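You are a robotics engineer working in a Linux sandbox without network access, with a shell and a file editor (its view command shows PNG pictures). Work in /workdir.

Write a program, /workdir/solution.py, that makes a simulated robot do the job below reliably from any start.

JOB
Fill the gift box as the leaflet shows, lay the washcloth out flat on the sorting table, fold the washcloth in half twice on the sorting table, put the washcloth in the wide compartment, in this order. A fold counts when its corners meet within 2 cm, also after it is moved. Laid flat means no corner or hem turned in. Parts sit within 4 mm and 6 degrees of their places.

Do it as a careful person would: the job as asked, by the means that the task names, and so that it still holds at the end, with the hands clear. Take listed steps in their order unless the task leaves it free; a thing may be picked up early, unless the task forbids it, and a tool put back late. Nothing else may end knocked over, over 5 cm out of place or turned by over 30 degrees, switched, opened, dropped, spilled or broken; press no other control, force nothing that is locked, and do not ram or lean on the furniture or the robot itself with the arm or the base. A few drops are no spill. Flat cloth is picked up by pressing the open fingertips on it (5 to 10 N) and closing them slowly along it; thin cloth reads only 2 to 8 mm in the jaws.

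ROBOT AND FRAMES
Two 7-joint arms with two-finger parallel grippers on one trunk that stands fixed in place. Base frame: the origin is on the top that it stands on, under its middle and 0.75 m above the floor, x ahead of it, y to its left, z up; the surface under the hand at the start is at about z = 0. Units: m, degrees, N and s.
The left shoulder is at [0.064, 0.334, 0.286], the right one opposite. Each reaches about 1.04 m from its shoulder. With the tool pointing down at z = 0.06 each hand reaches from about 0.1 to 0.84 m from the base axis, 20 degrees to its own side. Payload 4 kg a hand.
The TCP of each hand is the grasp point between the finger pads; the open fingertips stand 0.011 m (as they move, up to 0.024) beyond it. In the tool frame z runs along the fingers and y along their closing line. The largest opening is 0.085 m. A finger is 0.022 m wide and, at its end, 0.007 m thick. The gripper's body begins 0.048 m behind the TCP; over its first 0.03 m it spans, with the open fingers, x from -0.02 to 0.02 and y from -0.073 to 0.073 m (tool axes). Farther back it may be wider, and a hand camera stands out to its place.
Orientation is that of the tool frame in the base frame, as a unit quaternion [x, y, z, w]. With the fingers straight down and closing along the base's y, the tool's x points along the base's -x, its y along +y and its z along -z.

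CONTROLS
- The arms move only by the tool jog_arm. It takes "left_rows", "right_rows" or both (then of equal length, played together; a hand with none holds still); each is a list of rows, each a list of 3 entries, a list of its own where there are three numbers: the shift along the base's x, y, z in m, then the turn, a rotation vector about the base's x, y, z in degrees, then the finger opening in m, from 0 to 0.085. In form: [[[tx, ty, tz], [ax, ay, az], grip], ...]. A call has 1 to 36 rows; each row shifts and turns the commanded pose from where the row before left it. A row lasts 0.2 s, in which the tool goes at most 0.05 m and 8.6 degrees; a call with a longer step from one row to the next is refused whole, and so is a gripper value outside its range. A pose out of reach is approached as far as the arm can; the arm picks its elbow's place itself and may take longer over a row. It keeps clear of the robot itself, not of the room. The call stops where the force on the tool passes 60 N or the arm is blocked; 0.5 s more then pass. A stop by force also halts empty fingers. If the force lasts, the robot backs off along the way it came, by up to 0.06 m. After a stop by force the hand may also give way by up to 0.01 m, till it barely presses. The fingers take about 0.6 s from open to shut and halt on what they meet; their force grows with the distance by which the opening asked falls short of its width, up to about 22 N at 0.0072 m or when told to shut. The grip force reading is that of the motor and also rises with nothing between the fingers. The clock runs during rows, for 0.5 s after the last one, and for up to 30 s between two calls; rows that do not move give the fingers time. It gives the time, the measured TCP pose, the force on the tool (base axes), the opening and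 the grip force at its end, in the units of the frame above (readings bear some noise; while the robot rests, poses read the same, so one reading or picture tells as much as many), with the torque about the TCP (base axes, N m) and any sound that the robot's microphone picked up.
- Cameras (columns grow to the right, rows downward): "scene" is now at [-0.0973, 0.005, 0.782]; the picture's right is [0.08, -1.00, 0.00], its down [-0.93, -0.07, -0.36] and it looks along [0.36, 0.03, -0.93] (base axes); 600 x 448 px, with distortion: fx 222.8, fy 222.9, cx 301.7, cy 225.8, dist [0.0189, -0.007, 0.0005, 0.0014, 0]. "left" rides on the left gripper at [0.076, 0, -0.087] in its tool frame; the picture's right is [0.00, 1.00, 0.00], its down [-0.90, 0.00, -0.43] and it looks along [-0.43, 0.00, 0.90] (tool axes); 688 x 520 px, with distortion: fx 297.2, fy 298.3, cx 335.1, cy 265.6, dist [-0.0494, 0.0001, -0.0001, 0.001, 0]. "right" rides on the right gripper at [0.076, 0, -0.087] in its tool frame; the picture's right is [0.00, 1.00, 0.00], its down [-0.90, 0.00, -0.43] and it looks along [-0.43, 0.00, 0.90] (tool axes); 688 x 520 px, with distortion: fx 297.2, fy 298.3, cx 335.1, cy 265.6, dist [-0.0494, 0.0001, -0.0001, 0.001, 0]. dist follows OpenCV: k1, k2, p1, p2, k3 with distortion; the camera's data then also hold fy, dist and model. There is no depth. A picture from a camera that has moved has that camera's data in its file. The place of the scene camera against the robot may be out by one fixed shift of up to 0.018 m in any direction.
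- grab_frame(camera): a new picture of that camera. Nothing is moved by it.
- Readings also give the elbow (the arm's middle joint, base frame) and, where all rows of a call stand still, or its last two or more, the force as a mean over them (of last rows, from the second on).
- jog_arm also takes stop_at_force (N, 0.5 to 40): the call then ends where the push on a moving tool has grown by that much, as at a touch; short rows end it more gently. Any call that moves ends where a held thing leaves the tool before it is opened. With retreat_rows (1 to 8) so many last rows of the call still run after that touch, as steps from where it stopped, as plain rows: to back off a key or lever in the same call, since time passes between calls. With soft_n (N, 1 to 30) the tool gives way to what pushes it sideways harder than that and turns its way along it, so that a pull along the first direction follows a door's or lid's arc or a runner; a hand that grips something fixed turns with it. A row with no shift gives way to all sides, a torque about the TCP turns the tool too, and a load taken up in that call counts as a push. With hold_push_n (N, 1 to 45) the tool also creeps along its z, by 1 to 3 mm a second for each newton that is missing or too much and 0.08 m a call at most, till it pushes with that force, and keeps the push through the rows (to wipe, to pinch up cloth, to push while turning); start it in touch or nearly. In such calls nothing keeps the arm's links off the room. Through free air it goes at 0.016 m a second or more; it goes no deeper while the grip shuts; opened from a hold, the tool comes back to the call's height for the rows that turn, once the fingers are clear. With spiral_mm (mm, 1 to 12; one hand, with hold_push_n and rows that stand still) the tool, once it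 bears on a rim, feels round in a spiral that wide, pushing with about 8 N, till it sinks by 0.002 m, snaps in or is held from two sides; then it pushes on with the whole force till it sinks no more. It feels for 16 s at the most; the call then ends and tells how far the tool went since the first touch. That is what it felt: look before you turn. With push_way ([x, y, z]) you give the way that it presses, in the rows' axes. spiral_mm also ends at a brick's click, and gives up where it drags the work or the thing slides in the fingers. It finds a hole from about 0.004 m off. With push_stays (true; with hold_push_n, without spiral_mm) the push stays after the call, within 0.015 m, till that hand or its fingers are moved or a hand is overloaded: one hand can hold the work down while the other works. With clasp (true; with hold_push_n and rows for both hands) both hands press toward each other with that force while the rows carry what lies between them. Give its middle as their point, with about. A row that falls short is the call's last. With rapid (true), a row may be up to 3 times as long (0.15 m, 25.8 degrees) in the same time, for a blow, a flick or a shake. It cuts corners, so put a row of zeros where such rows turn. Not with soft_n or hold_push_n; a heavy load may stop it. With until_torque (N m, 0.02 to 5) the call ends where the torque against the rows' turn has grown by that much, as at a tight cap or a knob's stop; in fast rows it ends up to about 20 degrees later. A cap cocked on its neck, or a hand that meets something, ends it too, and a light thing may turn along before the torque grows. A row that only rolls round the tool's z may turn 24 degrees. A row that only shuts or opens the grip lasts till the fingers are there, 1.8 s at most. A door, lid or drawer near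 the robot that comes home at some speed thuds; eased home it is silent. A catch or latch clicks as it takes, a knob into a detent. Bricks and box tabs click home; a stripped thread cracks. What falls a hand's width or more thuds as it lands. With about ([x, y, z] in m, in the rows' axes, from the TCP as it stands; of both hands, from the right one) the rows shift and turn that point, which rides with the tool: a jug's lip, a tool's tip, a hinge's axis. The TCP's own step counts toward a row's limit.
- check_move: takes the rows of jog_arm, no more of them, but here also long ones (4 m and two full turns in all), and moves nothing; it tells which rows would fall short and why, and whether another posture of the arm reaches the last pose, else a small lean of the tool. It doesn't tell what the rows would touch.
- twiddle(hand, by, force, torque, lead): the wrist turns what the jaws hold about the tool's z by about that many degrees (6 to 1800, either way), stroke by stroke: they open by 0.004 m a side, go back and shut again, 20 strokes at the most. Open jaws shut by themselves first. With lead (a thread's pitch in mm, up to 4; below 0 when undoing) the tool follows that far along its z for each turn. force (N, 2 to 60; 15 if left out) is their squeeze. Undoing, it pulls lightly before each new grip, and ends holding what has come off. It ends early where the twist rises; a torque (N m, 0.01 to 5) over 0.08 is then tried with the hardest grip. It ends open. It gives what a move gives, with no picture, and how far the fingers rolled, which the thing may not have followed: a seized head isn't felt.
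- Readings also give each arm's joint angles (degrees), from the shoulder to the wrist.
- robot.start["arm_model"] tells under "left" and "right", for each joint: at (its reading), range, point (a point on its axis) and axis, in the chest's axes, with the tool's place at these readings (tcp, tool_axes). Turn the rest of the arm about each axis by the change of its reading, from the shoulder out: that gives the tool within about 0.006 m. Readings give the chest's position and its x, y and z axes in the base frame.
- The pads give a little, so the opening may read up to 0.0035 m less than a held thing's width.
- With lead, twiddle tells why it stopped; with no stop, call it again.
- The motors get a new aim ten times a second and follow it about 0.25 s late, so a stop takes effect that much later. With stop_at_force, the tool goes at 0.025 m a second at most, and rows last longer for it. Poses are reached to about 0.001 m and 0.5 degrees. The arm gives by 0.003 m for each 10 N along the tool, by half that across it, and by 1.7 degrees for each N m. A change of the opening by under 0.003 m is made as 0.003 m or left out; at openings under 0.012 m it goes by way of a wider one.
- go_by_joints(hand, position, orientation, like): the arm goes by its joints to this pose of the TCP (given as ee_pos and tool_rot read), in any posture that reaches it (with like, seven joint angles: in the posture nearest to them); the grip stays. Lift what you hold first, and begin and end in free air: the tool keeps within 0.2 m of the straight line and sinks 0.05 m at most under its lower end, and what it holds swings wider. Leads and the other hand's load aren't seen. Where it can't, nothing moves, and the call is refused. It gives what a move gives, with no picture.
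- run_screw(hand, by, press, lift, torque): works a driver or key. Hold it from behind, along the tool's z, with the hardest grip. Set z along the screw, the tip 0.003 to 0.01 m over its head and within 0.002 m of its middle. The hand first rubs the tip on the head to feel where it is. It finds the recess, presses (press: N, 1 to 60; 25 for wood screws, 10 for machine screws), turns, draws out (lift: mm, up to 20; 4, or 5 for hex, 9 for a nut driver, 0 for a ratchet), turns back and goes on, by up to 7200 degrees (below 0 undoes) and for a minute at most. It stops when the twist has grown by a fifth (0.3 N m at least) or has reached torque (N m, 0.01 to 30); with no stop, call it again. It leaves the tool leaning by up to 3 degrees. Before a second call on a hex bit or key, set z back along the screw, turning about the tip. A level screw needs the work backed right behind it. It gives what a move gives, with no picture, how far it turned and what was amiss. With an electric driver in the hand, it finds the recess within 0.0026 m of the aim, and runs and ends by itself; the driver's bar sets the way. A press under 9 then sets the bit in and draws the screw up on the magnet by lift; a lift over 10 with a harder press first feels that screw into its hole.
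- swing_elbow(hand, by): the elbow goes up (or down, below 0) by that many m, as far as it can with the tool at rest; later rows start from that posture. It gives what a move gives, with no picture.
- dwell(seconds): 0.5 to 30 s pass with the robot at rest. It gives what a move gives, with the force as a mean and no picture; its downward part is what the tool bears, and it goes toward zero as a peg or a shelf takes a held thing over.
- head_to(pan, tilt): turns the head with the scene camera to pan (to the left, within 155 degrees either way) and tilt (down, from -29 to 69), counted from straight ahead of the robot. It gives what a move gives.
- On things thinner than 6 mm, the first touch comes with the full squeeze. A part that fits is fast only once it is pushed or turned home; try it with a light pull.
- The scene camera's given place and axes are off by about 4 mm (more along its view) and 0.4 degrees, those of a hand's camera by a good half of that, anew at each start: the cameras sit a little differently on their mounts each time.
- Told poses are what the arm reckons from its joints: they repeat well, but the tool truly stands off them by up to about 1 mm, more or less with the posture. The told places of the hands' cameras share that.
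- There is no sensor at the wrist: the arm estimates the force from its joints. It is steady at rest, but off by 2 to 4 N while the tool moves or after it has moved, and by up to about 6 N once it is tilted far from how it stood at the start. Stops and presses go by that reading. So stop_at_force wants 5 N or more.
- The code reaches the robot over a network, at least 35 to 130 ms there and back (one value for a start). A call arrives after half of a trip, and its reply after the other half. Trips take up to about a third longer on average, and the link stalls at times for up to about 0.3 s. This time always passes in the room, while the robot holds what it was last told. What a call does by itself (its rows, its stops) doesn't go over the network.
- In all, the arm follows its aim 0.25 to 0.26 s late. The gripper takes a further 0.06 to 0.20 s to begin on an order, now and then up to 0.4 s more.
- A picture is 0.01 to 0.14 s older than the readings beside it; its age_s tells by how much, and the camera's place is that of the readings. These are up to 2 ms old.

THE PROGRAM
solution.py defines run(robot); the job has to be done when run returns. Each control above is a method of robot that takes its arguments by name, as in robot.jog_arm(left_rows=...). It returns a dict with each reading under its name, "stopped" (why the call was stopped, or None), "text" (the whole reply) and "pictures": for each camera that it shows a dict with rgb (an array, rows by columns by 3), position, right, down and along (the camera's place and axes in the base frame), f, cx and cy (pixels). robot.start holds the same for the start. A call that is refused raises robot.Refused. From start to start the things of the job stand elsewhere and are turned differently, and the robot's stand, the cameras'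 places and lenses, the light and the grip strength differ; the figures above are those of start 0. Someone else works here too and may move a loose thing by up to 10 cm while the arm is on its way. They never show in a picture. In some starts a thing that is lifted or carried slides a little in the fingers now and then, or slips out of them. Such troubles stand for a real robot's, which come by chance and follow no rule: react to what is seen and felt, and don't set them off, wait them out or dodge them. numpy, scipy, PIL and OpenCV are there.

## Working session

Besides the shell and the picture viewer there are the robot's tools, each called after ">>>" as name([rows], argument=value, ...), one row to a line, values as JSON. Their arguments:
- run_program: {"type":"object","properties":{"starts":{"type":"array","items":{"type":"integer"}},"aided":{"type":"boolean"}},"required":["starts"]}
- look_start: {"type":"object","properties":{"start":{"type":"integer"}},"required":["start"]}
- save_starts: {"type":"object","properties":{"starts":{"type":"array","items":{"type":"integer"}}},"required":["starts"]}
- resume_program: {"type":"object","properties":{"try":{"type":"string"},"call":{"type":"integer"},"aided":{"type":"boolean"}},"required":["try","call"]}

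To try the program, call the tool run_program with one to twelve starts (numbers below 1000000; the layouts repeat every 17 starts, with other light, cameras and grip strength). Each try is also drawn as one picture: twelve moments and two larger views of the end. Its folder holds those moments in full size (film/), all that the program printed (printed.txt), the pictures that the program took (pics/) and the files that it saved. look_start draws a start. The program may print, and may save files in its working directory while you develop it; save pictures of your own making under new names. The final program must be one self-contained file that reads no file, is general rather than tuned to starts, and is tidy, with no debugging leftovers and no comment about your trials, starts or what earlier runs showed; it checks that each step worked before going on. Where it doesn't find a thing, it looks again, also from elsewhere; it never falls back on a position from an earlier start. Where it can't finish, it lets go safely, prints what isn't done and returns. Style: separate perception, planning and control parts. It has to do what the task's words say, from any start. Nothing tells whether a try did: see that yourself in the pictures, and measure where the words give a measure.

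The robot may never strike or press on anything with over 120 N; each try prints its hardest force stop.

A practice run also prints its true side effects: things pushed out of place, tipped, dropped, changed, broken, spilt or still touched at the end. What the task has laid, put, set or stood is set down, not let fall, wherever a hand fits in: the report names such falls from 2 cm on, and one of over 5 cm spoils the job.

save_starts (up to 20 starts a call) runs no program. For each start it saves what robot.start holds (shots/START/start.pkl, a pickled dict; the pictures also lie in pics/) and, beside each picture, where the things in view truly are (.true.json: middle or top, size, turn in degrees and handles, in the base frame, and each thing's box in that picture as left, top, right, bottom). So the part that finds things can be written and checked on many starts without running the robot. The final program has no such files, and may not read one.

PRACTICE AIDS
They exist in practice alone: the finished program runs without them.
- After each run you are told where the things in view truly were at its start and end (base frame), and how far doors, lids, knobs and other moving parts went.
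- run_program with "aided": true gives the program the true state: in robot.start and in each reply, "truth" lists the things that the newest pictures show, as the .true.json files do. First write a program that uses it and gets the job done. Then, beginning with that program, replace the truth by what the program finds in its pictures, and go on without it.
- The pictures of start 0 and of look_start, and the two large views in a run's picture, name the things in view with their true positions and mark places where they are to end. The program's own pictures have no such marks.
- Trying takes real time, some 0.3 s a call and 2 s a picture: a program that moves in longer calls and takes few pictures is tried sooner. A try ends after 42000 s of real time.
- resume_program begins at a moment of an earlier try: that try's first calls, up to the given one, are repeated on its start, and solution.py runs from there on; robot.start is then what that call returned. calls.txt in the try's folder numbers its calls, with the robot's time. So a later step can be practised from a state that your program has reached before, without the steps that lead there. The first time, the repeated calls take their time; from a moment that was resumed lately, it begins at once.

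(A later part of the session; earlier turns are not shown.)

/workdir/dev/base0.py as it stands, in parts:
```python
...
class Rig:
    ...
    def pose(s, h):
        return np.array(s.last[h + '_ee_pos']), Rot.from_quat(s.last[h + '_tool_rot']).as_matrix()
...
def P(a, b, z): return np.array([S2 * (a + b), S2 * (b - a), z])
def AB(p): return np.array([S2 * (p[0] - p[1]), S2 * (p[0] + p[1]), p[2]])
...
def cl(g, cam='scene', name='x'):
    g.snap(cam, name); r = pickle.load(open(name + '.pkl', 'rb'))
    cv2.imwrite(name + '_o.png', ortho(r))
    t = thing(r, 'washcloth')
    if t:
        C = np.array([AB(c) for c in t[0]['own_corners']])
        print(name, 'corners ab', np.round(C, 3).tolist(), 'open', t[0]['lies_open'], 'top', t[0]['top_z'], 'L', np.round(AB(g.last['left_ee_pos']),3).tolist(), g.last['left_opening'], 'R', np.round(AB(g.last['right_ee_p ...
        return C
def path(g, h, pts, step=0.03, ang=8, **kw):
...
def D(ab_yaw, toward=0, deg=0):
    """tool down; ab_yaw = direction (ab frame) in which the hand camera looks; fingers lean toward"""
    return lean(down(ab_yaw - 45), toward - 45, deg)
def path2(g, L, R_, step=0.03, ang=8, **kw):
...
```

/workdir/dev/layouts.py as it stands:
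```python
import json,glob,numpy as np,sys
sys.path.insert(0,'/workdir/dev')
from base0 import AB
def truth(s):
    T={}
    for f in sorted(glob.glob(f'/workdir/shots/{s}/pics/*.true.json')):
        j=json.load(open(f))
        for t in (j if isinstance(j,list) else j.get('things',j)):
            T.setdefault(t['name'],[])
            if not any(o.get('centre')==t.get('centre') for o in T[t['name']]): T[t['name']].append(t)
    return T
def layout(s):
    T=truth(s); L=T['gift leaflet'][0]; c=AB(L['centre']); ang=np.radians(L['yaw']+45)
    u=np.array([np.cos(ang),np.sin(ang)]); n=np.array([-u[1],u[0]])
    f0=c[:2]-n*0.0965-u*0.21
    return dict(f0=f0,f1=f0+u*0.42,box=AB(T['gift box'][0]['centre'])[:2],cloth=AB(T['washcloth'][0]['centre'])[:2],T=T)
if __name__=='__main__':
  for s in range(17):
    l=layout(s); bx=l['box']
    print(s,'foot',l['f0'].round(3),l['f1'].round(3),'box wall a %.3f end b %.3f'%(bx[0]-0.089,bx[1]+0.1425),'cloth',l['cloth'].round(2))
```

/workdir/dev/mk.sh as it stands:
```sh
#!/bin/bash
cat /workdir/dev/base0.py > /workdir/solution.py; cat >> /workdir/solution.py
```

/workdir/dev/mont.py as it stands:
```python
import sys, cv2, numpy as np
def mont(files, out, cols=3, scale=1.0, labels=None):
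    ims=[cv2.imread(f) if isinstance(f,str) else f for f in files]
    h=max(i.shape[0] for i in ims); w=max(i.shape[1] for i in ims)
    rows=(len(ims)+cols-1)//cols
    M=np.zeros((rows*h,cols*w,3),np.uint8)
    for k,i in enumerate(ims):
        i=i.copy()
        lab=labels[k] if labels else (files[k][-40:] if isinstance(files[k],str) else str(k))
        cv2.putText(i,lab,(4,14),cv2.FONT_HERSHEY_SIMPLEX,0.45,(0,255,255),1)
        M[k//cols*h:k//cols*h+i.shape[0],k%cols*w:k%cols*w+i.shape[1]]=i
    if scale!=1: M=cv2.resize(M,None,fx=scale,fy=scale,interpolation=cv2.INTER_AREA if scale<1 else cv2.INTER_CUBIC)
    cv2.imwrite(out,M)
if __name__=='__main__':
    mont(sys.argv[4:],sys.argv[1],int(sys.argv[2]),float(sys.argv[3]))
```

```bash
cd /workdir; sed -i "s/box=AB(T\['gift box'\]\[0\]\['centre'\])\[:2\]/box=AB(T['gift box'][0]['centre'])[:2] if 'gift box' in T else np.array([0.528,-0.065])/" dev/layouts.py; python3 dev/layouts.py | tail -6; python3 - <<'E'
import sys; sys.path.insert(0,'/workdir/dev')
from layouts import *
for s in range(17):
    T=truth(s); t=T['sorting table'][0]; c=AB(t['top']); print(s,'table a',round(c[0]-t['size'][0]/2,3),round(c[0]+t['size'][0]/2,3),'b',round(c[1]-t['size'][1]/2,3),round(c[1]+t['size'][1]/2,3), sorted(T) if s in(0,11) else '')
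E
```

```text
11 foot [0.092 0.151] [0.511 0.181] box wall a 0.439 end b 0.077 cloth [ 0.16 -0.  ]
12 foot [0.093 0.183] [0.508 0.124] box wall a 0.439 end b 0.077 cloth [ 0.19 -0.01]
13 foot [0.09  0.136] [0.508 0.18 ] box wall a 0.439 end b 0.077 cloth [ 0.15 -0.07]
14 foot [0.169 0.183] [0.581 0.103] box wall a 0.439 end b 0.077 cloth [ 0.19 -0.02]
15 foot [0.168 0.179] [0.588 0.179] box wall a 0.439 end b 0.077 cloth [ 0.17 -0.06]
16 foot [0.09  0.213] [0.499 0.118] box wall a 0.439 end b 0.077 cloth [ 0.19 -0.01]
0 table a -0.28 1.06 b -0.235 0.48 ['blue jar', 'gift board', 'gift box', 'gift leaflet', 'green jar', 'long strip', 'orange jar', 'pink jar', 'purple jar', 'short strip', 'sorting table', 'teal t-shirt', 'washcloth', 'wide compartment', 'yellow jar']
1 table a -0.28 1.06 b -0.235 0.48 
2 table a -0.28 1.06 b -0.285 0.43 
3 table a -0.33 1.01 b -0.285 0.43 
4 table a -0.33 1.01 b -0.285 0.43 
5 table a -0.28 1.06 b -0.235 0.48 
6 table a -0.28 1.06 b -0.235 0.48 
7 table a -0.28 1.06 b -0.235 0.48 
8 table a -0.28 1.06 b -0.235 0.48 
9 table a -0.28 1.06 b -0.235 0.48 
10 table a -0.28 1.06 b -0.235 0.48 
11 table a -0.28 1.06 b -0.235 0.48 ['blue jar', 'gift board', 'gift leaflet', 'green jar', 'long strip', 'orange jar', 'pink jar', 'purple jar', 'short strip', 'sorting table', 'washcloth', 'wide compartment', 'yellow jar']
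12 table a -0.28 1.06 b -0.235 0.48 
13 table a -0.28 1.06 b -0.235 0.48 
14 table a -0.28 1.06 b -0.235 0.48 
15 table a -0.28 1.06 b -0.235 0.48 
16 table a -0.28 1.06 b -0.235 0.48 
```

```bash
cd /workdir; cat > tmp/place.py <<'E'
import sys; sys.path.insert(0,'/workdir/dev')
from layouts import *
import cv2
from mont import mont
def poly_dist(P, poly):
    # signed distance of points to convex CCW polygon (approx: max over edges outside)
    d=np.full(P.shape[:-1],1e9); ins=np.ones(P.shape[:-1],bool)
    for i in range(len(poly)):
        a,b=poly[i],poly[(i+1)%len(poly)]; e=b-a; t=np.clip(((P-a)@e)/(e@e),0,1)
        d=np.minimum(d,np.linalg.norm(P-a-t[...,None]*e,axis=-1)); ins&=(e[0]*(P-a)[...,1]-e[1]*(P-a)[...,0])>0
    return np.where(ins,-d,d)
ims=[]
for s in range(17):
    l=layout(s); f0,f1=l['f0'],l['f1']; u=(f1-f0)/0.42; n=np.array([-u[1],u[0]])
    leaf=np.array([f0,f1,f1+n*0.193,f0+n*0.193]); bx=l['box']
    board=np.array([[-0.096,-0.15],[0.32,-0.15],[0.32,0.15],[-0.096,0.15]])+bx
    t=np.linspace(-1,1,14); out=np.concatenate([np.c_[t,t*0+1],np.c_[t,t*0-1],np.c_[t*0+1,t],np.c_[t*0-1,t]])*0.132
    best=[]
    for ang in range(-45,46,3):
        c,s_=np.cos(np.radians(ang)),np.sin(np.radians(ang)); R=np.array([[c,-s_],[s_,c]])
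        A,B=np.meshgrid(np.arange(0.12,0.34,0.004),np.arange(-0.1,0.1,0.003)); C=np.stack([A,B],-1)
        Pn=C[:,:,None,:]+out@R.T
        d=np.minimum.reduce([poly_dist(Pn,leaf).min(-1),poly_dist(Pn,board).min(-1),np.linalg.norm(Pn-[0.276,-0.191],axis=-1).min(-1)-0.046,np.linalg.norm(Pn,axis=-1).min(-1)-0.045,
            poly_dist(Pn[:,:,[0,13]],leaf).min(-1)-0.015])
        k=np.unravel_index(d.argmax(),d.shape); best.append((d[k],ang,C[k]))
    d,ang,C=max(best,key=lambda x:x[0]); print(s,'clear %.3f ang %d leaf %.0f'%(d,ang,np.degrees(np.arctan2(u[1],u[0]))),C.round(3))
    im=np.full((300,330,3),255,np.uint8); px=lambda p:np.round((np.array(p)*[1,-1]+[0.08,0.33])*500).astype(np.int32)
    c,s_=np.cos(np.radians(ang)),np.sin(np.radians(ang)); R=np.array([[c,-s_],[s_,c]])
    cv2.fillPoly(im,[px(leaf)],(150,150,150)); cv2.fillPoly(im,[px(board)],(100,150,200)); cv2.fillPoly(im,[px(C+np.array([[1,1],[-1,1],[-1,-1],[1,-1]])*0.13@R.T)],(200,130,250))
    cv2.circle(im,tuple(px([0,0])),23,(50,0,0),-1); cv2.circle(im,tuple(px([0.276,-0.191])),23,(50,50,50),-1); cv2.putText(im,str(s),(5,40),0,0.8,(0,0,0),2); ims.append(im)
mont(ims,'tmp/m.png',6,0.8)
E
python3 tmp/place.py
```

```text
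0 clear 0.016 ang -24 leaf 10 [ 0.24 -0.1 ]
1 clear 0.026 ang -6 leaf -3 [0.248 0.017]
2 clear 0.016 ang -24 leaf -15 [ 0.24 -0.1 ]
3 clear 0.014 ang -12 leaf -9 [0.216 0.017]
4 clear 0.009 ang -12 leaf -14 [ 0.216 -0.1  ]
5 clear 0.016 ang -24 leaf 17 [ 0.24 -0.1 ]
6 clear 0.016 ang -24 leaf 7 [ 0.24 -0.1 ]
7 clear 0.024 ang 6 leaf 12 [0.256 0.011]
8 clear 0.016 ang -24 leaf 11 [ 0.24 -0.1 ]
9 clear 0.016 ang -24 leaf -4 [ 0.24 -0.1 ]
10 clear 0.016 ang -24 leaf -13 [ 0.24 -0.1 ]
11 clear 0.016 ang -24 leaf 4 [ 0.24 -0.1 ]
12 clear 0.016 ang -24 leaf -8 [ 0.24 -0.1 ]
13 clear 0.016 ang -24 leaf 6 [ 0.24 -0.1 ]
14 clear 0.016 ang -24 leaf -11 [ 0.24 -0.1 ]
15 clear 0.025 ang -3 leaf 0 [0.24  0.014]
16 clear 0.016 ang -24 leaf -13 [ 0.24 -0.1 ]
```

View /workdir/tmp/m.png

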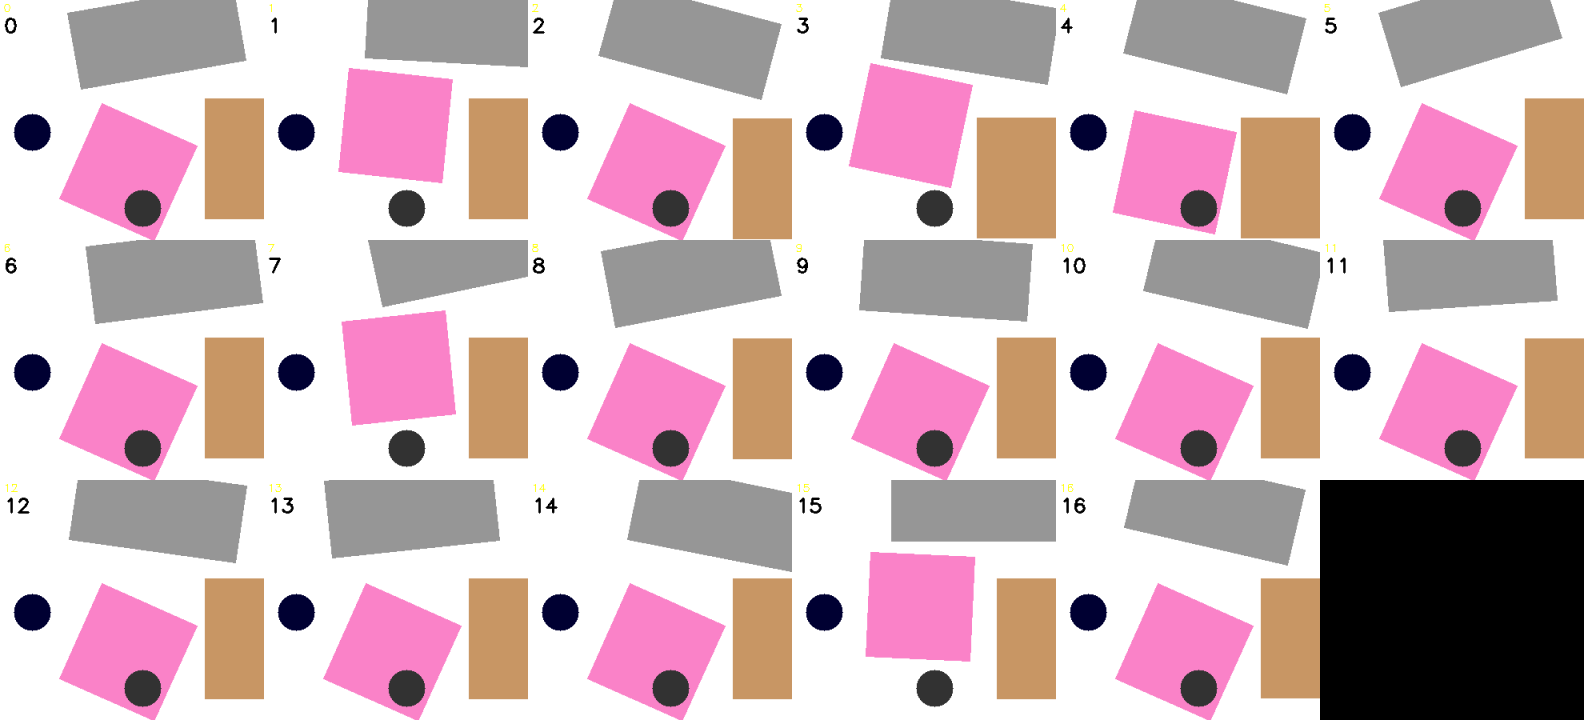

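```bash
cd /workdir; sed -i 's/np.arange(-0.1,0.1,0.003)/np.arange(-0.045,0.1,0.002)/; s/np.arange(0.12,0.34,0.004)/np.arange(0.15,0.34,0.004)/' tmp/place.py; python3 tmp/place.py
```

```text
0 clear 0.002 ang 6 leaf 10 [ 0.218 -0.017]
1 clear 0.026 ang -6 leaf -3 [0.246 0.017]
2 clear -0.000 ang 0 leaf -15 [ 0.178 -0.013]
3 clear 0.013 ang -12 leaf -9 [0.21  0.019]
4 clear 0.004 ang -9 leaf -14 [0.186 0.007]
5 clear 0.011 ang 12 leaf 17 [ 0.238 -0.007]
6 clear 0.005 ang 3 leaf 7 [ 0.266 -0.009]
7 clear 0.024 ang 6 leaf 12 [0.254 0.011]
8 clear 0.004 ang 6 leaf 11 [ 0.218 -0.015]
9 clear 0.004 ang -6 leaf -4 [0.182 0.003]
10 clear 0.015 ang -15 leaf -13 [0.206 0.027]
11 clear 0.017 ang 0 leaf 4 [0.194 0.003]
12 clear 0.009 ang -6 leaf -8 [0.214 0.003]
13 clear 0.012 ang 3 leaf 6 [ 0.206 -0.005]
14 clear 0.012 ang -15 leaf -11 [0.234 0.017]
15 clear 0.025 ang -3 leaf 0 [0.262 0.013]
16 clear 0.013 ang -12 leaf -13 [0.214 0.017]
```

View /workdir/tmp/m.png

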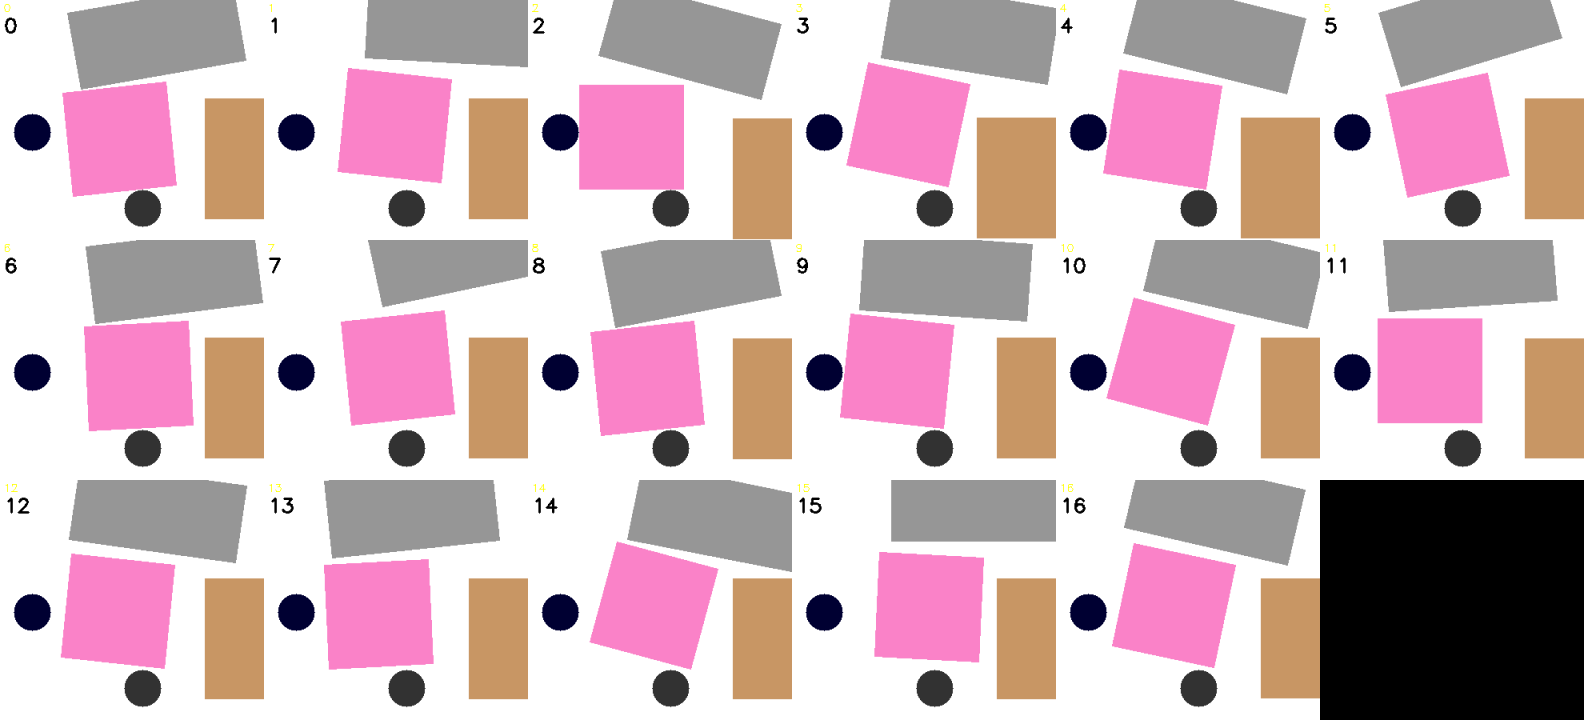

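```bash
cd /workdir; cat >> dev/base0.py <<'E'
def chk(g, **tg):
    kw = {}
    for h, (p, R) in tg.items():
        p0, R0 = g.pose(h); kw[h + '_rows'] = [[list(map(float, p - p0)), list(map(float, Rot.from_matrix(R @ R0.T).as_rotvec(degrees=True))), float(g.g[h])]]
    t = g.r.check_move(**kw)['text']
    return 'ok' if 'every row is in reach' in t else t[:330]
E
dev/mk.sh <<'E'
def run(robot):
    g = Rig(robot); g.v = 0; g.g = dict(left=0, right=0)
    w = 0.114; ac = 0.225
    def both(b, z, yaw, ln=0, ww=w, op=None):
        return (P(ac - ww, b, z), D(225 - yaw, -90, ln), op), (P(ac + ww, b, z), D(135 + yaw, -90, ln), op)
    def go(*pts, **kw): path2(g, [p[0] for p in pts], [p[1] for p in pts], **kw)
    go(both(0.10, 0.15, 30, 10), both(0.04, 0.30, 45, 25), step=0.04)
    cl(g, 'scene', 'f0')
    for b in (-0.09, -0.11, -0.13):
        for ln in (30, 45, 60):
            l, r = both(b, 0.28, 45, ln); print(b, ln, chk(g, left=l[:2], right=r[:2]))
E
```

```text
(no output)
```

>>> resume_program(try="014_start1", call=58, aided=true)

```text
start 1: the program ran to its end; ended at 100 s after 11 calls; force stops 0; side effects: face cloth is still touched; picture: runs/020_start1/film.png
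truly, at the start (base frame, m): long strip middle [0.566, -0.481, 0.028], turned -45.0 degrees; short strip middle [0.495, -0.552, 0.028], turned -45.0 degrees; short strip middle [0.53, -0.516, 0.028], turned -45.0 degrees; pink jar middle [0.453, -0.598, 0.04], turned -7.0 degrees; yellow jar middle [0.435, -0.718, 0.04], turned 44.0 degrees; green jar middle [0.4, -0.544, 0.04], turned -32.0 degrees; purple jar middle [0.346, -0.598, 0.04], turned -107.0 degrees; orange jar middle [0.539, -0.651, 0.04], turned -29.0 degrees; blue jar middle [0.4, -0.651, 0.04], turned -82.0 degrees; washcloth middle [0.146, -0.148, 0.02], its own corners [[0.178, -0.186, 0.003], [0.156, -0.073, 0.005], [0.041, -0.063, 0.007], [0.149, -0.263, 0.003]], 34% lying open; sorting table top [0.362, -0.189, 0.0], turned -45.0 degrees; wide compartment top [0.365, -0.381, 0.01], turned -45.0 degrees; gift leaflet middle [0.466, -0.081, 0.133], turned -48.0 degrees; gift board middle [0.407, -0.499, 0.01], turned -45.0 degrees; gift box middle [0.327, -0.419, 0.031], turned -45.0 degrees; teal t-shirt middle [0.606, -0.788, 0.037], its own corners (two of the hem, then the upper outer ends) [[0.662, -0.845, 0.002], [0.602, -0.801, 0.001], [0.638, -0.688, 0.001], [0.586, -0.885, 0.001]], the middle of its top edge [0.556, -0.72, 0.005], 19% lying open
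truly, at the end (base frame, m): long strip middle [0.566, -0.481, 0.028], turned -45.0 degrees; short strip middle [0.495, -0.552, 0.028], turned -45.0 degrees; short strip middle [0.53, -0.516, 0.028], turned -45.0 degrees; pink jar middle [0.453, -0.598, 0.04], turned -7.0 degrees; yellow jar middle [0.435, -0.718, 0.04], turned 44.0 degrees; green jar middle [0.4, -0.544, 0.04], turned -32.0 degrees; purple jar middle [0.346, -0.598, 0.04], turned -107.0 degrees; orange jar middle [0.539, -0.651, 0.04], turned -29.0 degrees; blue jar middle [0.4, -0.651, 0.04], turned -82.0 degrees; washcloth middle [0.18, -0.143, 0.148], its own corners [[0.26, -0.217, 0.276], [0.28, -0.234, 0.025], [0.082, -0.057, 0.019], [0.1, -0.057, 0.28]], 14% lying open; sorting table top [0.362, -0.189, 0.0], turned -45.0 degrees; wide compartment top [0.365, -0.381, 0.01], turned -45.0 degrees; gift leaflet middle [0.466, -0.081, 0.133], turned -48.0 degrees; gift box middle [0.327, -0.419, 0.031], turned -45.0 degrees; gift board middle [0.407, -0.499, 0.01], turned -45.0 degrees
f0 corners ab [[0.337, 0.03, 0.276], [0.362, 0.017, 0.025], [0.097, 0.032, 0.019], [0.11, 0.031, 0.28]] open 0.14 top 0.286 L [0.111, 0.04, 0.3] 0.0023 R [0.338, 0.04, 0.3] 0.0035
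-0.09 30 ok
-0.09 45 ok
-0.09 60 ok
-0.11 30 ok
-0.11 45 ok
-0.11 60 ok
-0.13 30 ok
-0.13 45 ok
-0.13 60 ok
```

```bash
cd /workdir; dev/mk.sh <<'E'
def run(robot):
    g = Rig(robot); g.v = 0; g.g = dict(left=0, right=0)
    w = 0.114; ac = 0.225
    def both(b, z, yaw, ln=0, ww=w, op=None):
        return (P(ac - ww, b, z), D(225 - yaw, -90, ln), op), (P(ac + ww, b, z), D(135 + yaw, -90, ln), op)
    def go(*pts, **kw): path2(g, [p[0] for p in pts], [p[1] for p in pts], **kw)
    go(both(-0.115, 0.295, 45, 35), step=0.03)
    cl(g, 'left', 'f0')
    go(both(-0.112, 0.28, 45, 35), both(-0.03, 0.2, 45, 30), step=0.02)
    cl(g, 'left', 'f1')
    go(both(0.06, 0.105, 30, 22), both(0.122, 0.032, 0, 10, w - 0.002), step=0.02)
    cl(g, 'left', 'f2')
    go(both(0.122, 0.032, 0, 10, w - 0.002, 0.025), both(0.122, 0.08, 0, 10, w - 0.002), both(0.08, 0.25, 0, 0, w + 0.02, 0.085), step=0.04)
    cl(g, 'left', 'f3'); cl(g, 'right', 'f4'); cl(g, 'scene', 'f5')
E
```

```text
(no output)
```

>>> resume_program(try="020_start1", call=60, aided=true)

```text
start 1: the program ran to its end; ended at 110 s after 10 calls; force stops 0; side effects: none; picture: runs/021_start1/film.png
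truly, at the start (base frame, m): long strip middle [0.566, -0.481, 0.028], turned -45.0 degrees; short strip middle [0.495, -0.552, 0.028], turned -45.0 degrees; short strip middle [0.53, -0.516, 0.028], turned -45.0 degrees; pink jar middle [0.453, -0.598, 0.04], turned -7.0 degrees; yellow jar middle [0.435, -0.718, 0.04], turned 44.0 degrees; green jar middle [0.4, -0.544, 0.04], turned -32.0 degrees; purple jar middle [0.346, -0.598, 0.04], turned -107.0 degrees; orange jar middle [0.539, -0.651, 0.04], turned -29.0 degrees; blue jar middle [0.4, -0.651, 0.04], turned -82.0 degrees; washcloth middle [0.146, -0.148, 0.02], its own corners [[0.178, -0.186, 0.003], [0.156, -0.073, 0.005], [0.041, -0.063, 0.007], [0.149, -0.263, 0.003]], 34% lying open; sorting table top [0.362, -0.189, 0.0], turned -45.0 degrees; wide compartment top [0.365, -0.381, 0.01], turned -45.0 degrees; gift leaflet middle [0.466, -0.081, 0.133], turned -48.0 degrees; gift board middle [0.407, -0.499, 0.01], turned -45.0 degrees; gift box middle [0.327, -0.419, 0.031], turned -45.0 degrees; teal t-shirt middle [0.606, -0.788, 0.037], its own corners (two of the hem, then the upper outer ends) [[0.662, -0.845, 0.002], [0.602, -0.801, 0.001], [0.638, -0.688, 0.001], [0.586, -0.885, 0.001]], the middle of its top edge [0.556, -0.72, 0.005], 19% lying open
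truly, at the end (base frame, m): long strip middle [0.566, -0.481, 0.028], turned -45.0 degrees; short strip middle [0.495, -0.552, 0.028], turned -45.0 degrees; short strip middle [0.53, -0.516, 0.028], turned -45.0 degrees; pink jar middle [0.453, -0.598, 0.04], turned -7.0 degrees; yellow jar middle [0.435, -0.718, 0.04], turned 44.0 degrees; green jar middle [0.4, -0.544, 0.04], turned -32.0 degrees; purple jar middle [0.346, -0.598, 0.04], turned -107.0 degrees; orange jar middle [0.539, -0.651, 0.04], turned -29.0 degrees; blue jar middle [0.4, -0.651, 0.04], turned -82.0 degrees; washcloth middle [0.161, -0.162, 0.004], its own corners [[0.344, -0.154, 0.003], [0.167, -0.349, 0.003], [-0.027, -0.165, 0.007], [0.162, 0.02, 0.011]], 100% lying open; sorting table top [0.362, -0.189, 0.0], turned -45.0 degrees; wide compartment top [0.365, -0.381, 0.01], turned -45.0 degrees; gift leaflet middle [0.466, -0.081, 0.133], turned -48.0 degrees; gift box middle [0.327, -0.419, 0.031], turned -45.0 degrees; gift board middle [0.407, -0.499, 0.01], turned -45.0 degrees
f0 corners ab [[0.339, -0.129, 0.273], [0.365, -0.154, 0.023], [0.109, -0.18, 0.02], [0.111, -0.128, 0.277]] open 0.15 top 0.282 L [0.112, -0.116, 0.295] 0.0023 R [0.34, -0.115, 0.295] 0.0031
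f1 corners ab [[0.338, -0.041, 0.178], [0.363, -0.132, 0.003], [0.1, -0.138, 0.007], [0.11, -0.04, 0.181]] open 0.42 top 0.187 L [0.111, -0.029, 0.201] 0.0023 R [0.339, -0.029, 0.2] 0.0031
f2 corners ab [[0.337, 0.118, 0.007], [0.365, -0.129, 0.003], [0.098, -0.136, 0.007], [0.112, 0.117, 0.011]] open 0.98 top 0.016 L [0.113, 0.121, 0.032] 0.0023 R [0.337, 0.122, 0.033] 0.0031
f3 corners ab [[0.352, 0.134, 0.003], [0.365, -0.129, 0.003], [0.098, -0.136, 0.007], [0.1, 0.129, 0.011]] open 1.0 top 0.013 L [0.09, 0.081, 0.25] 0.085 R [0.359, 0.08, 0.25] 0.0846
f4 corners ab [[0.352, 0.134, 0.003], [0.365, -0.129, 0.003], [0.098, -0.136, 0.007], [0.1, 0.129, 0.011]] open 1.0 top 0.013 L [0.09, 0.081, 0.25] 0.085 R [0.359, 0.08, 0.25] 0.0846
f5 corners ab [[0.352, 0.134, 0.003], [0.365, -0.129, 0.003], [0.098, -0.136, 0.007], [0.1, 0.129, 0.011]] open 1.0 top 0.013 L [0.09, 0.081, 0.25] 0.085 R [0.359, 0.08, 0.25] 0.0846
```

```bash
cd /workdir; python3 dev/mont.py tmp/m.png 3 0.75 runs/021_start1/f[012345].png
```

```text
(no output)
```

View /workdir/tmp/m.png

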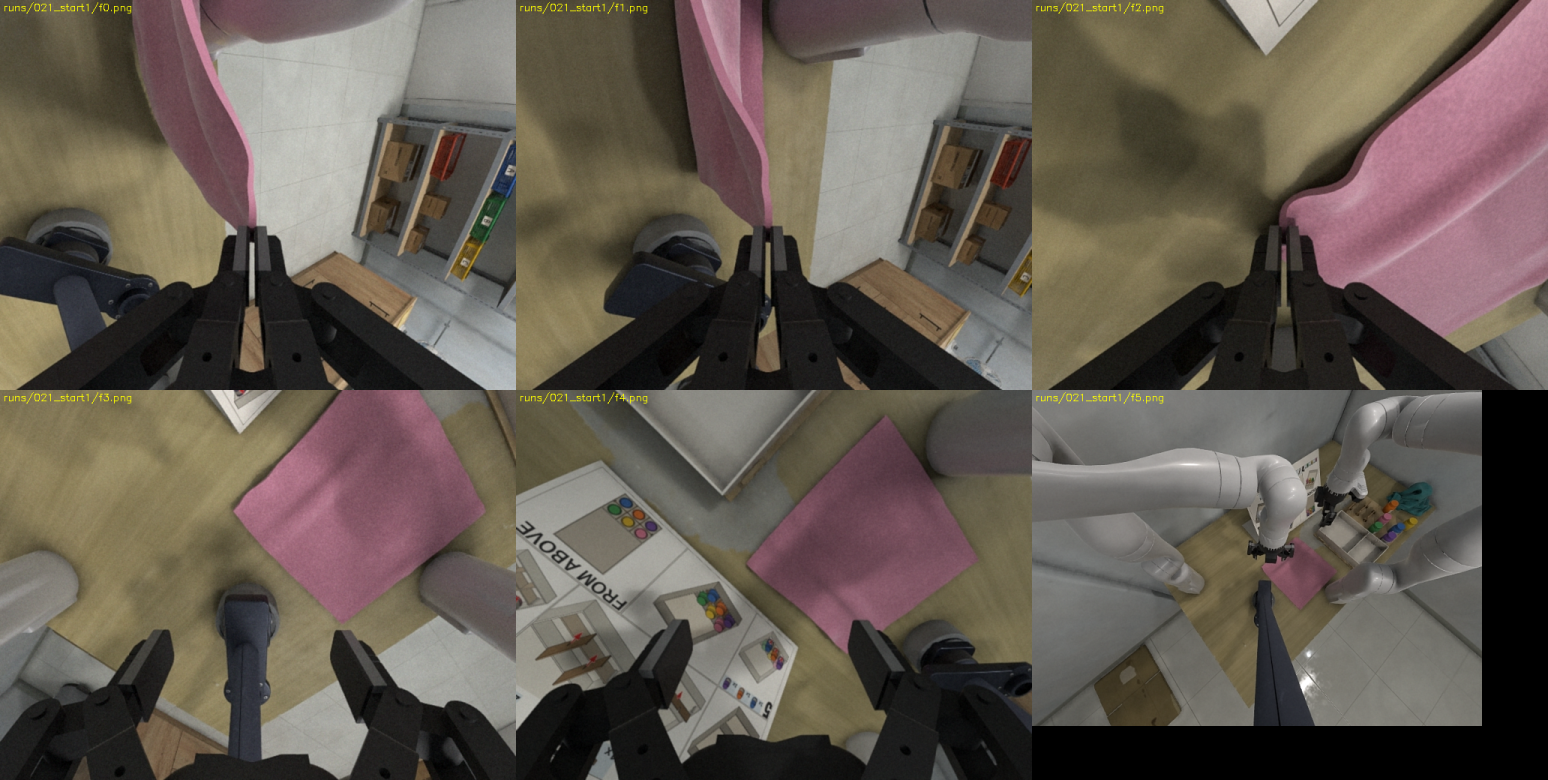

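```bash
mkdir -p /workdir/src; cd /workdir/src; cat > a_head.py <<'E'
"""Fill the gift box as its leaflet shows, then flatten, fold and pack the washcloth.

Parts: geometry, control (Arms), perception (views, box, parts, leaflet, cloth), planning
(Room and the plan_* functions) and the job itself. Units are metres, degrees and newtons.
"""
import itertools
import math
from dataclasses import dataclass, replace

import cv2
import numpy as np
from scipy import ndimage
from scipy.optimize import least_squares, linear_sum_assignment
from scipy.spatial.transform import Rotation

HANDS = ("left", "right")
OTHER = {"left": "right", "right": "left"}

# The robot's own build.
SHOULDER = {"left": np.array([0.06, 0.33, 0.286]), "right": np.array([0.06, -0.33, 0.286])}
UPPER_ARM, FOREARM, WRIST_TO_TCP = 0.4208, 0.3143, 0.3095
POST_RADIUS = 0.046
WIDE_OPEN = 0.085


class Failed(Exception):
    """A step did not work out; the text says which."""


E
cat > b_geometry.py <<'E'
# ======================================================================================
# Geometry
# ======================================================================================

UP = np.array([0.0, 0.0, 1.0])


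def unit(angle):
    """Level unit vector at a bearing."""
    return np.array([math.cos(math.radians(angle)), math.sin(math.radians(angle)), 0.0])


def bearing(vector):
    return math.degrees(math.atan2(vector[1], vector[0]))


def wrap(angle, period=360.0):
    return (angle + period / 2) % period - period / 2


def at_height(point, z):
    return np.array([point[0], point[1], z])


def span(a, b):
    """Level distance between two points."""
    return math.hypot(a[0] - b[0], a[1] - b[1])


@dataclass
class Frame:
    """A level frame: u along its yaw, v to the left of that, z up."""
    origin: np.ndarray
    yaw: float

    @property
    def axes(self):
        return np.array([unit(self.yaw), unit(self.yaw + 90), UP])

    def at(self, u, v, z=0.0):
        return self.to_base(np.array([u, v, z]))

    def to_base(self, points):
        return self.origin + np.asarray(points) @ self.axes

    def to_local(self, points):
        return (np.asarray(points) - self.origin) @ self.axes.T


def finger_length(opening):
    """How far the fingertips stand beyond the TCP."""
    return 0.024 - 0.013 * (opening / WIDE_OPEN) ** 2


@dataclass
class Pose:
    """A hand that points down, turned by `yaw` and then leant, with its opening.

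    The camera sits on the side opposite to `yaw` and the fingers close square to it.
    `lean` is a level vector: the way the fingers point, as long as their angle.
    """
    p: np.ndarray
    yaw: float
    lean: np.ndarray = (0.0, 0.0, 0.0)
    grip: float = 0.0

    @property
    def rot(self):
        tilt = Rotation.from_rotvec(np.cross(self.lean, UP), degrees=True)
        turn = Rotation.from_euler("z", self.yaw, degrees=True)
        return (tilt * turn).as_matrix() @ np.diag([-1.0, 1.0, -1.0])

    @property
    def tip(self):
        return self.p + self.rot[:, 2] * finger_length(self.grip)

    @classmethod
    def from_tip(cls, tip, yaw, lean=(0.0, 0.0, 0.0), grip=0.0):
        pose = cls(np.asarray(tip, float), yaw, np.asarray(lean, float), grip)
        return pose.shifted(-pose.rot[:, 2] * finger_length(grip))

    @classmethod
    def from_rotation(cls, p, rot, near_yaw, grip):
        way = rot[:, 2]
        lean = unit(bearing(way)) * math.degrees(math.acos(np.clip(-way[2], -1, 1)))
        upright = Rotation.from_rotvec(np.cross(UP, lean), degrees=True).apply(rot[:, 0])
        return cls(np.array(p, float), near_yaw + wrap(bearing(-upright) - near_yaw), lean, grip)

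    def shifted(self, by):
        return replace(self, p=self.p + by)

    def raised(self, by):
        return self.shifted(UP * by)

    def opened(self, grip):
        return replace(self, grip=grip)

    def blend(self, other, share):
        def mix(a, b):
            return (1 - share) * np.asarray(a) + share * np.asarray(b)
        return Pose(mix(self.p, other.p), float(mix(self.yaw, other.yaw)),
                    mix(self.lean, other.lean), other.grip)


def turn_between(a, b):
    return Rotation.from_matrix(b.rot @ a.rot.T).as_rotvec(degrees=True)


def wrist_bearing(hand, pose):
    """Bearing of the wrist from the shoulder; the yaw has one turn of travel from there."""
    return bearing(pose.p - WRIST_TO_TCP * pose.rot[:, 2] - SHOULDER[hand])


def wound(hand, pose):
    """The same pose with its yaw counted within the travel of the last joint."""
    start = wrist_bearing(hand, pose)
    return replace(pose, yaw=start + (pose.yaw - start) % 360)


E
cat > c_control.py <<'E'
# ======================================================================================
# Control
# ======================================================================================

class Stopped(Failed):
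    """A move ended before its goal."""


class Arms:
    """Moves the hands through poses and keeps the latest readings."""

    ROWS_PER_CALL = 36
    TURN_PER_ROW = 8.0
    ARRIVED = 0.012

    def __init__(self, robot):
        self.robot = robot
        self.reading = robot.start
        self.mount = {hand: np.zeros(6) for hand in HANDS}
        self.grip = {hand: min(self.opening(hand), WIDE_OPEN) for hand in HANDS}
        self.yaw = dict.fromkeys(HANDS, 0.0)
        self.yaw = {hand: wound(hand, self.pose(hand)).yaw for hand in HANDS}

    def pose(self, hand):
        rot = Rotation.from_quat(self.reading[hand + "_tool_rot"]).as_matrix()
        return Pose.from_rotation(self.reading[hand + "_ee_pos"], rot, self.yaw[hand],
                                  self.grip[hand])

    def opening(self, hand):
        return self.reading[hand + "_opening"]

    def force(self, hand):
        return np.array(self.reading[hand + "_ft_force"])

    def look(self, camera):
        self.reading = self.robot.grab_frame(camera=camera)
        log_picture(self, camera) #DBG
        if camera in HANDS:
            return View(self.reading["pictures"][camera]).remounted(self.mount[camera])
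        return View(self.reading["pictures"][camera])

    def wait(self, seconds):
        self.reading = self.robot.dwell(seconds=seconds)

    def _steps(self, paths, step):
        """Cut the hands' paths, played leg by leg together, into poses one row apart."""
        steps = {hand: [self.pose(hand)] for hand in paths}
        for leg in zip(*paths.values()):
            starts = [poses[-1] for poses in steps.values()]
            count = max(math.ceil(max(
                np.linalg.norm(b.p - a.p) / step, 1e-6,
                math.hypot(abs(b.yaw - a.yaw) + 0.1 * np.linalg.norm(np.subtract(b.lean, a.lean)),
                           np.linalg.norm(np.subtract(b.lean, a.lean))) / self.TURN_PER_ROW))
                for a, b in zip(starts, leg))
            for poses, a, b in zip(steps.values(), starts, leg):
                poses += [a.blend(b, (k + 1) / count) for k in range(count)]
        return steps

    @staticmethod
    def _rows(poses):
        return [[(b.p - a.p).tolist(), turn_between(a, b).tolist(), float(b.grip)]
                for a, b in zip(poses, poses[1:])]

    def _play(self, steps, **options):
        """One call. Returns why it ended early, or None."""
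        rows = {hand + "_rows": self._rows(poses) for hand, poses in steps.items()}
        self.reading = self.robot.jog_arm(**rows, **options)
        trouble = self.reading["stopped"]
        for hand, poses in steps.items():
            now = self.pose(hand)
            nearest = min(poses[::-1], key=lambda q: np.linalg.norm(q.p - now.p)
                          + 0.002 * abs(wrap(q.yaw - now.yaw)))
            self.yaw[hand] = nearest.yaw
            self.grip[hand] = nearest.grip if trouble else poses[-1].grip
            if not trouble and (np.linalg.norm(poses[-1].p - now.p) > self.ARRIVED
                                or np.linalg.norm(turn_between(now, poses[-1])) > 6):
                trouble = f"the {hand} arm fell short"
        log_jog(self, steps, trouble) #DBG
        return trouble

    def move(self, paths, step=0.045, **options):
        """Follow `paths` ({hand: [poses]}) at `step` metres a row; raises Stopped."""
        steps = self._steps(paths, step)
        for first in range(0, len(next(iter(steps.values()))) - 1, self.ROWS_PER_CALL):
            trouble = self._play({hand: poses[first:first + self.ROWS_PER_CALL + 1]
                                  for hand, poses in steps.items()}, **options)
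            if trouble:
                raise Stopped(trouble)

    def go(self, hand, *poses, step=0.045, **options):
        self.move({hand: list(poses)}, step, **options)

    def probe(self, hand, goal, force=5.0, step=0.02):
        """Creep toward `goal`; True if the hand met something on the way."""
        return bool(self._play(self._steps({hand: [goal]}, step), stop_at_force=force))

    def set_grip(self, hand, opening):
        self.go(hand, self.pose(hand).opened(opening))

    def can_follow(self, paths):
        """Ask the robot whether the paths are in reach and clear of its own body."""
        steps = self._steps(paths, 0.045)
        count = len(next(iter(steps.values()))) - 1
        picks = np.unique(np.linspace(0, count, min(count, 24) + 1).round().astype(int))
        rows = {hand + "_rows": self._rows([poses[k] for k in picks])
                for hand, poses in steps.items()}
        text = self.robot.check_move(**rows)["text"] #DBG
        if "every row is in reach" not in text: print("   check:", text[:260]) #DBG
        return "every row is in reach" in text #DBG
        return "every row is in reach" in self.robot.check_move(**rows)["text"]


E
cat > d_view.py <<'E'
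# ======================================================================================
# Perception: cameras and colours
# ======================================================================================

class View:
    """A picture with its camera."""

    def __init__(self, picture):
        self.rgb = np.asarray(picture["rgb"])
        self.position = np.array(picture["position"], float)
        axes = np.array([picture[key] for key in ("right", "down", "along")], float)
        self.axes = Rotation.from_matrix(axes).as_matrix()
        self.matrix = np.array([[picture["f"], 0, picture["cx"]],
                                [0, picture.get("fy", picture["f"]), picture["cy"]], [0, 0, 1]])
        self.dist = np.array(picture.get("dist", np.zeros(5)), float)

    def remounted(self, error):
        """This view with its camera shifted (m) and turned (rad) in its own axes."""
        view = copy.copy(self)
        view.position = self.position + error[:3] @ self.axes
        view.axes = Rotation.from_rotvec(error[3:]).as_matrix().T @ self.axes
        return view

    def project(self, points):
        local = (np.asarray(points) - self.position) @ self.axes.T
        depth = np.maximum(local[..., 2], 1e-4)
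        x, y = local[..., 0] / depth, local[..., 1] / depth
        k1, k2, p1, p2 = self.dist[:4]
        r2 = np.minimum(x * x + y * y, 4.0)
        k = 1 + k1 * r2 + k2 * r2 * r2
        x, y = (x * k + 2 * p1 * x * y + p2 * (r2 + 2 * x * x),
                y * k + p1 * (r2 + 2 * y * y) + 2 * p2 * x * y)
        pixels = np.stack([x, y], -1) * np.diag(self.matrix)[:2] + self.matrix[:2, 2]
        return np.clip(pixels, -1e4, 1e4)

    def rays(self, pixels):
        flat = cv2.undistortPoints(np.array(pixels, float).reshape(-1, 1, 2), self.matrix, self.dist)
        return np.column_stack([flat.reshape(-1, 2), np.ones(len(flat))]) @ self.axes

    def on_level(self, pixels, z):
        """Where the pixels' rays meet the level at height z."""
        rays = self.rays(pixels)
        return self.position + rays * (z - self.position[2]) / rays[:, 2:]

    def sample(self, image, points):
        """Values of `image` (as large as the picture) at points in the room; 0 outside."""
        pixels = self.project(points).astype(np.float32)
        flat = pixels if pixels.ndim == 3 else pixels[None]
        values = cv2.remap(np.asarray(image, np.float32), flat[..., 0], flat[..., 1],
                           cv2.INTER_LINEAR)
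        return values if pixels.ndim == 3 else values[0]


class Grid:
    """A raster on a level of the room, for pictures seen from straight above."""

    def __init__(self, frame, u_range, v_range, cell):
        self.frame, self.cell = frame, cell
        self.u, self.v = np.arange(*u_range, cell), np.arange(*v_range, cell)

    def points(self, z):
        u, v = np.meshgrid(self.u, self.v)
        return self.frame.to_base(np.stack([u, v, np.full_like(u, z)], -1))

    def to_base(self, cells, z=0.0):
        """Points in the room for (column, row) pairs."""
        local = np.asarray(cells, float) * self.cell + [self.u[0], self.v[0]]
        return self.frame.to_base(np.concatenate([local, np.full_like(local[..., :1], z)], -1))

    def to_cells(self, points):
        return (self.frame.to_local(points)[..., :2] - [self.u[0], self.v[0]]) / self.cell


E
sed -i 's/^import itertools/import copy\nimport itertools/' a_head.py
cd /workdir; python3 - <<'E'
import pickle,numpy as np,cv2,glob,sys
sys.path.insert(0,'dev')
from mont import mont
ims=[]
for f in ['runs/021_start1/f3.pkl','runs/021_start1/f4.pkl','runs/018_start1/f0.pkl']+sorted(glob.glob('runs/010_start7/*.pkl'))[:3]:
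    p=pickle.load(open(f,'rb')); r=cv2.GaussianBlur(p['rgb'].astype(np.float32),(0,0),0.8)+4
    m=np.log(r[...,0]*r[...,2]/r[...,1]**2); g=np.log(r[...,0]/r[...,1])
    ims.append(cv2.applyColorMap(np.clip((m+0.5)*170,0,255).astype(np.uint8),cv2.COLORMAP_JET))
    k=m>0.4; print(f,np.percentile(m[k],[10,50,90]).round(2),np.percentile(g[k],[10,50,90]).round(2))
mont(ims,'tmp/m.png',3,0.7)
for s in range(17):
    st=pickle.load(open(f'shots/{s}/start.pkl','rb')); p=st['pictures']['scene']; r=cv2.GaussianBlur(p['rgb'].astype(np.float32),(0,0),0.8)+4
    m=np.log(r[...,0]*r[...,2]/r[...,1]**2)[200:320,300:420]; c=r[200:320,300:420]; k=m>0.3
    print(s,k.sum(),np.median(m[k]).round(2),np.median(c[k],0).round(),np.median(m[~k]).round(2),end=' | ')
E
```

```text
runs/021_start1/f3.pkl [0.51 0.54 0.57] [0.38 0.4  0.41]
runs/021_start1/f4.pkl [0.5  0.53 0.56] [0.37 0.39 0.4 ]
runs/018_start1/f0.pkl [0.42 0.49 0.56] [0.31 0.37 0.41]
runs/010_start7/f0.pkl [0.45 0.52 0.57] [0.32 0.37 0.4 ]
runs/010_start7/f1.pkl [0.45 0.52 0.57] [0.32 0.37 0.4 ]
runs/010_start7/f2.pkl [0.45 0.52 0.57] [0.32 0.37 0.4 ]
0 1607 0.58 [122.  80.  94.] -0.13 | 1 1792 0.54 [119.  79.  88.] -0.19 | 2 1451 0.53 [152.  98. 107.] -0.17 | 3 1567 0.47 [133.  91.  99.] -0.21 | 4 1595 0.53 [112.  74.  84.] -0.16 | 5 1709 0.54 [126.  83.  92.] -0.18 | 6 1395 0.53 [101.  68.  77.] -0.18 | 7 1555 0.53 [110.  76.  89.] -0.17 | 8 1754 0.5 [113.  79.  90.] -0.2 | 9 1685 0.54 [152.  96. 101.] -0.17 | 10 1511 0.53 [130.  88.  98.] -0.19 | 11 1634 0.54 [126.  85.  98.] -0.18 | 12 1247 0.52 [136.  94. 109.] -0.2 | 13 2023 0.54 [102.  65.  71.] -0.18 | 14 1446 0.54 [95. 66. 78.] -0.16 | 15 1589 0.53 [97. 68. 81.] -0.18 | 16 1591 0.52 [122.  83.  94.] -0.21 | 
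```

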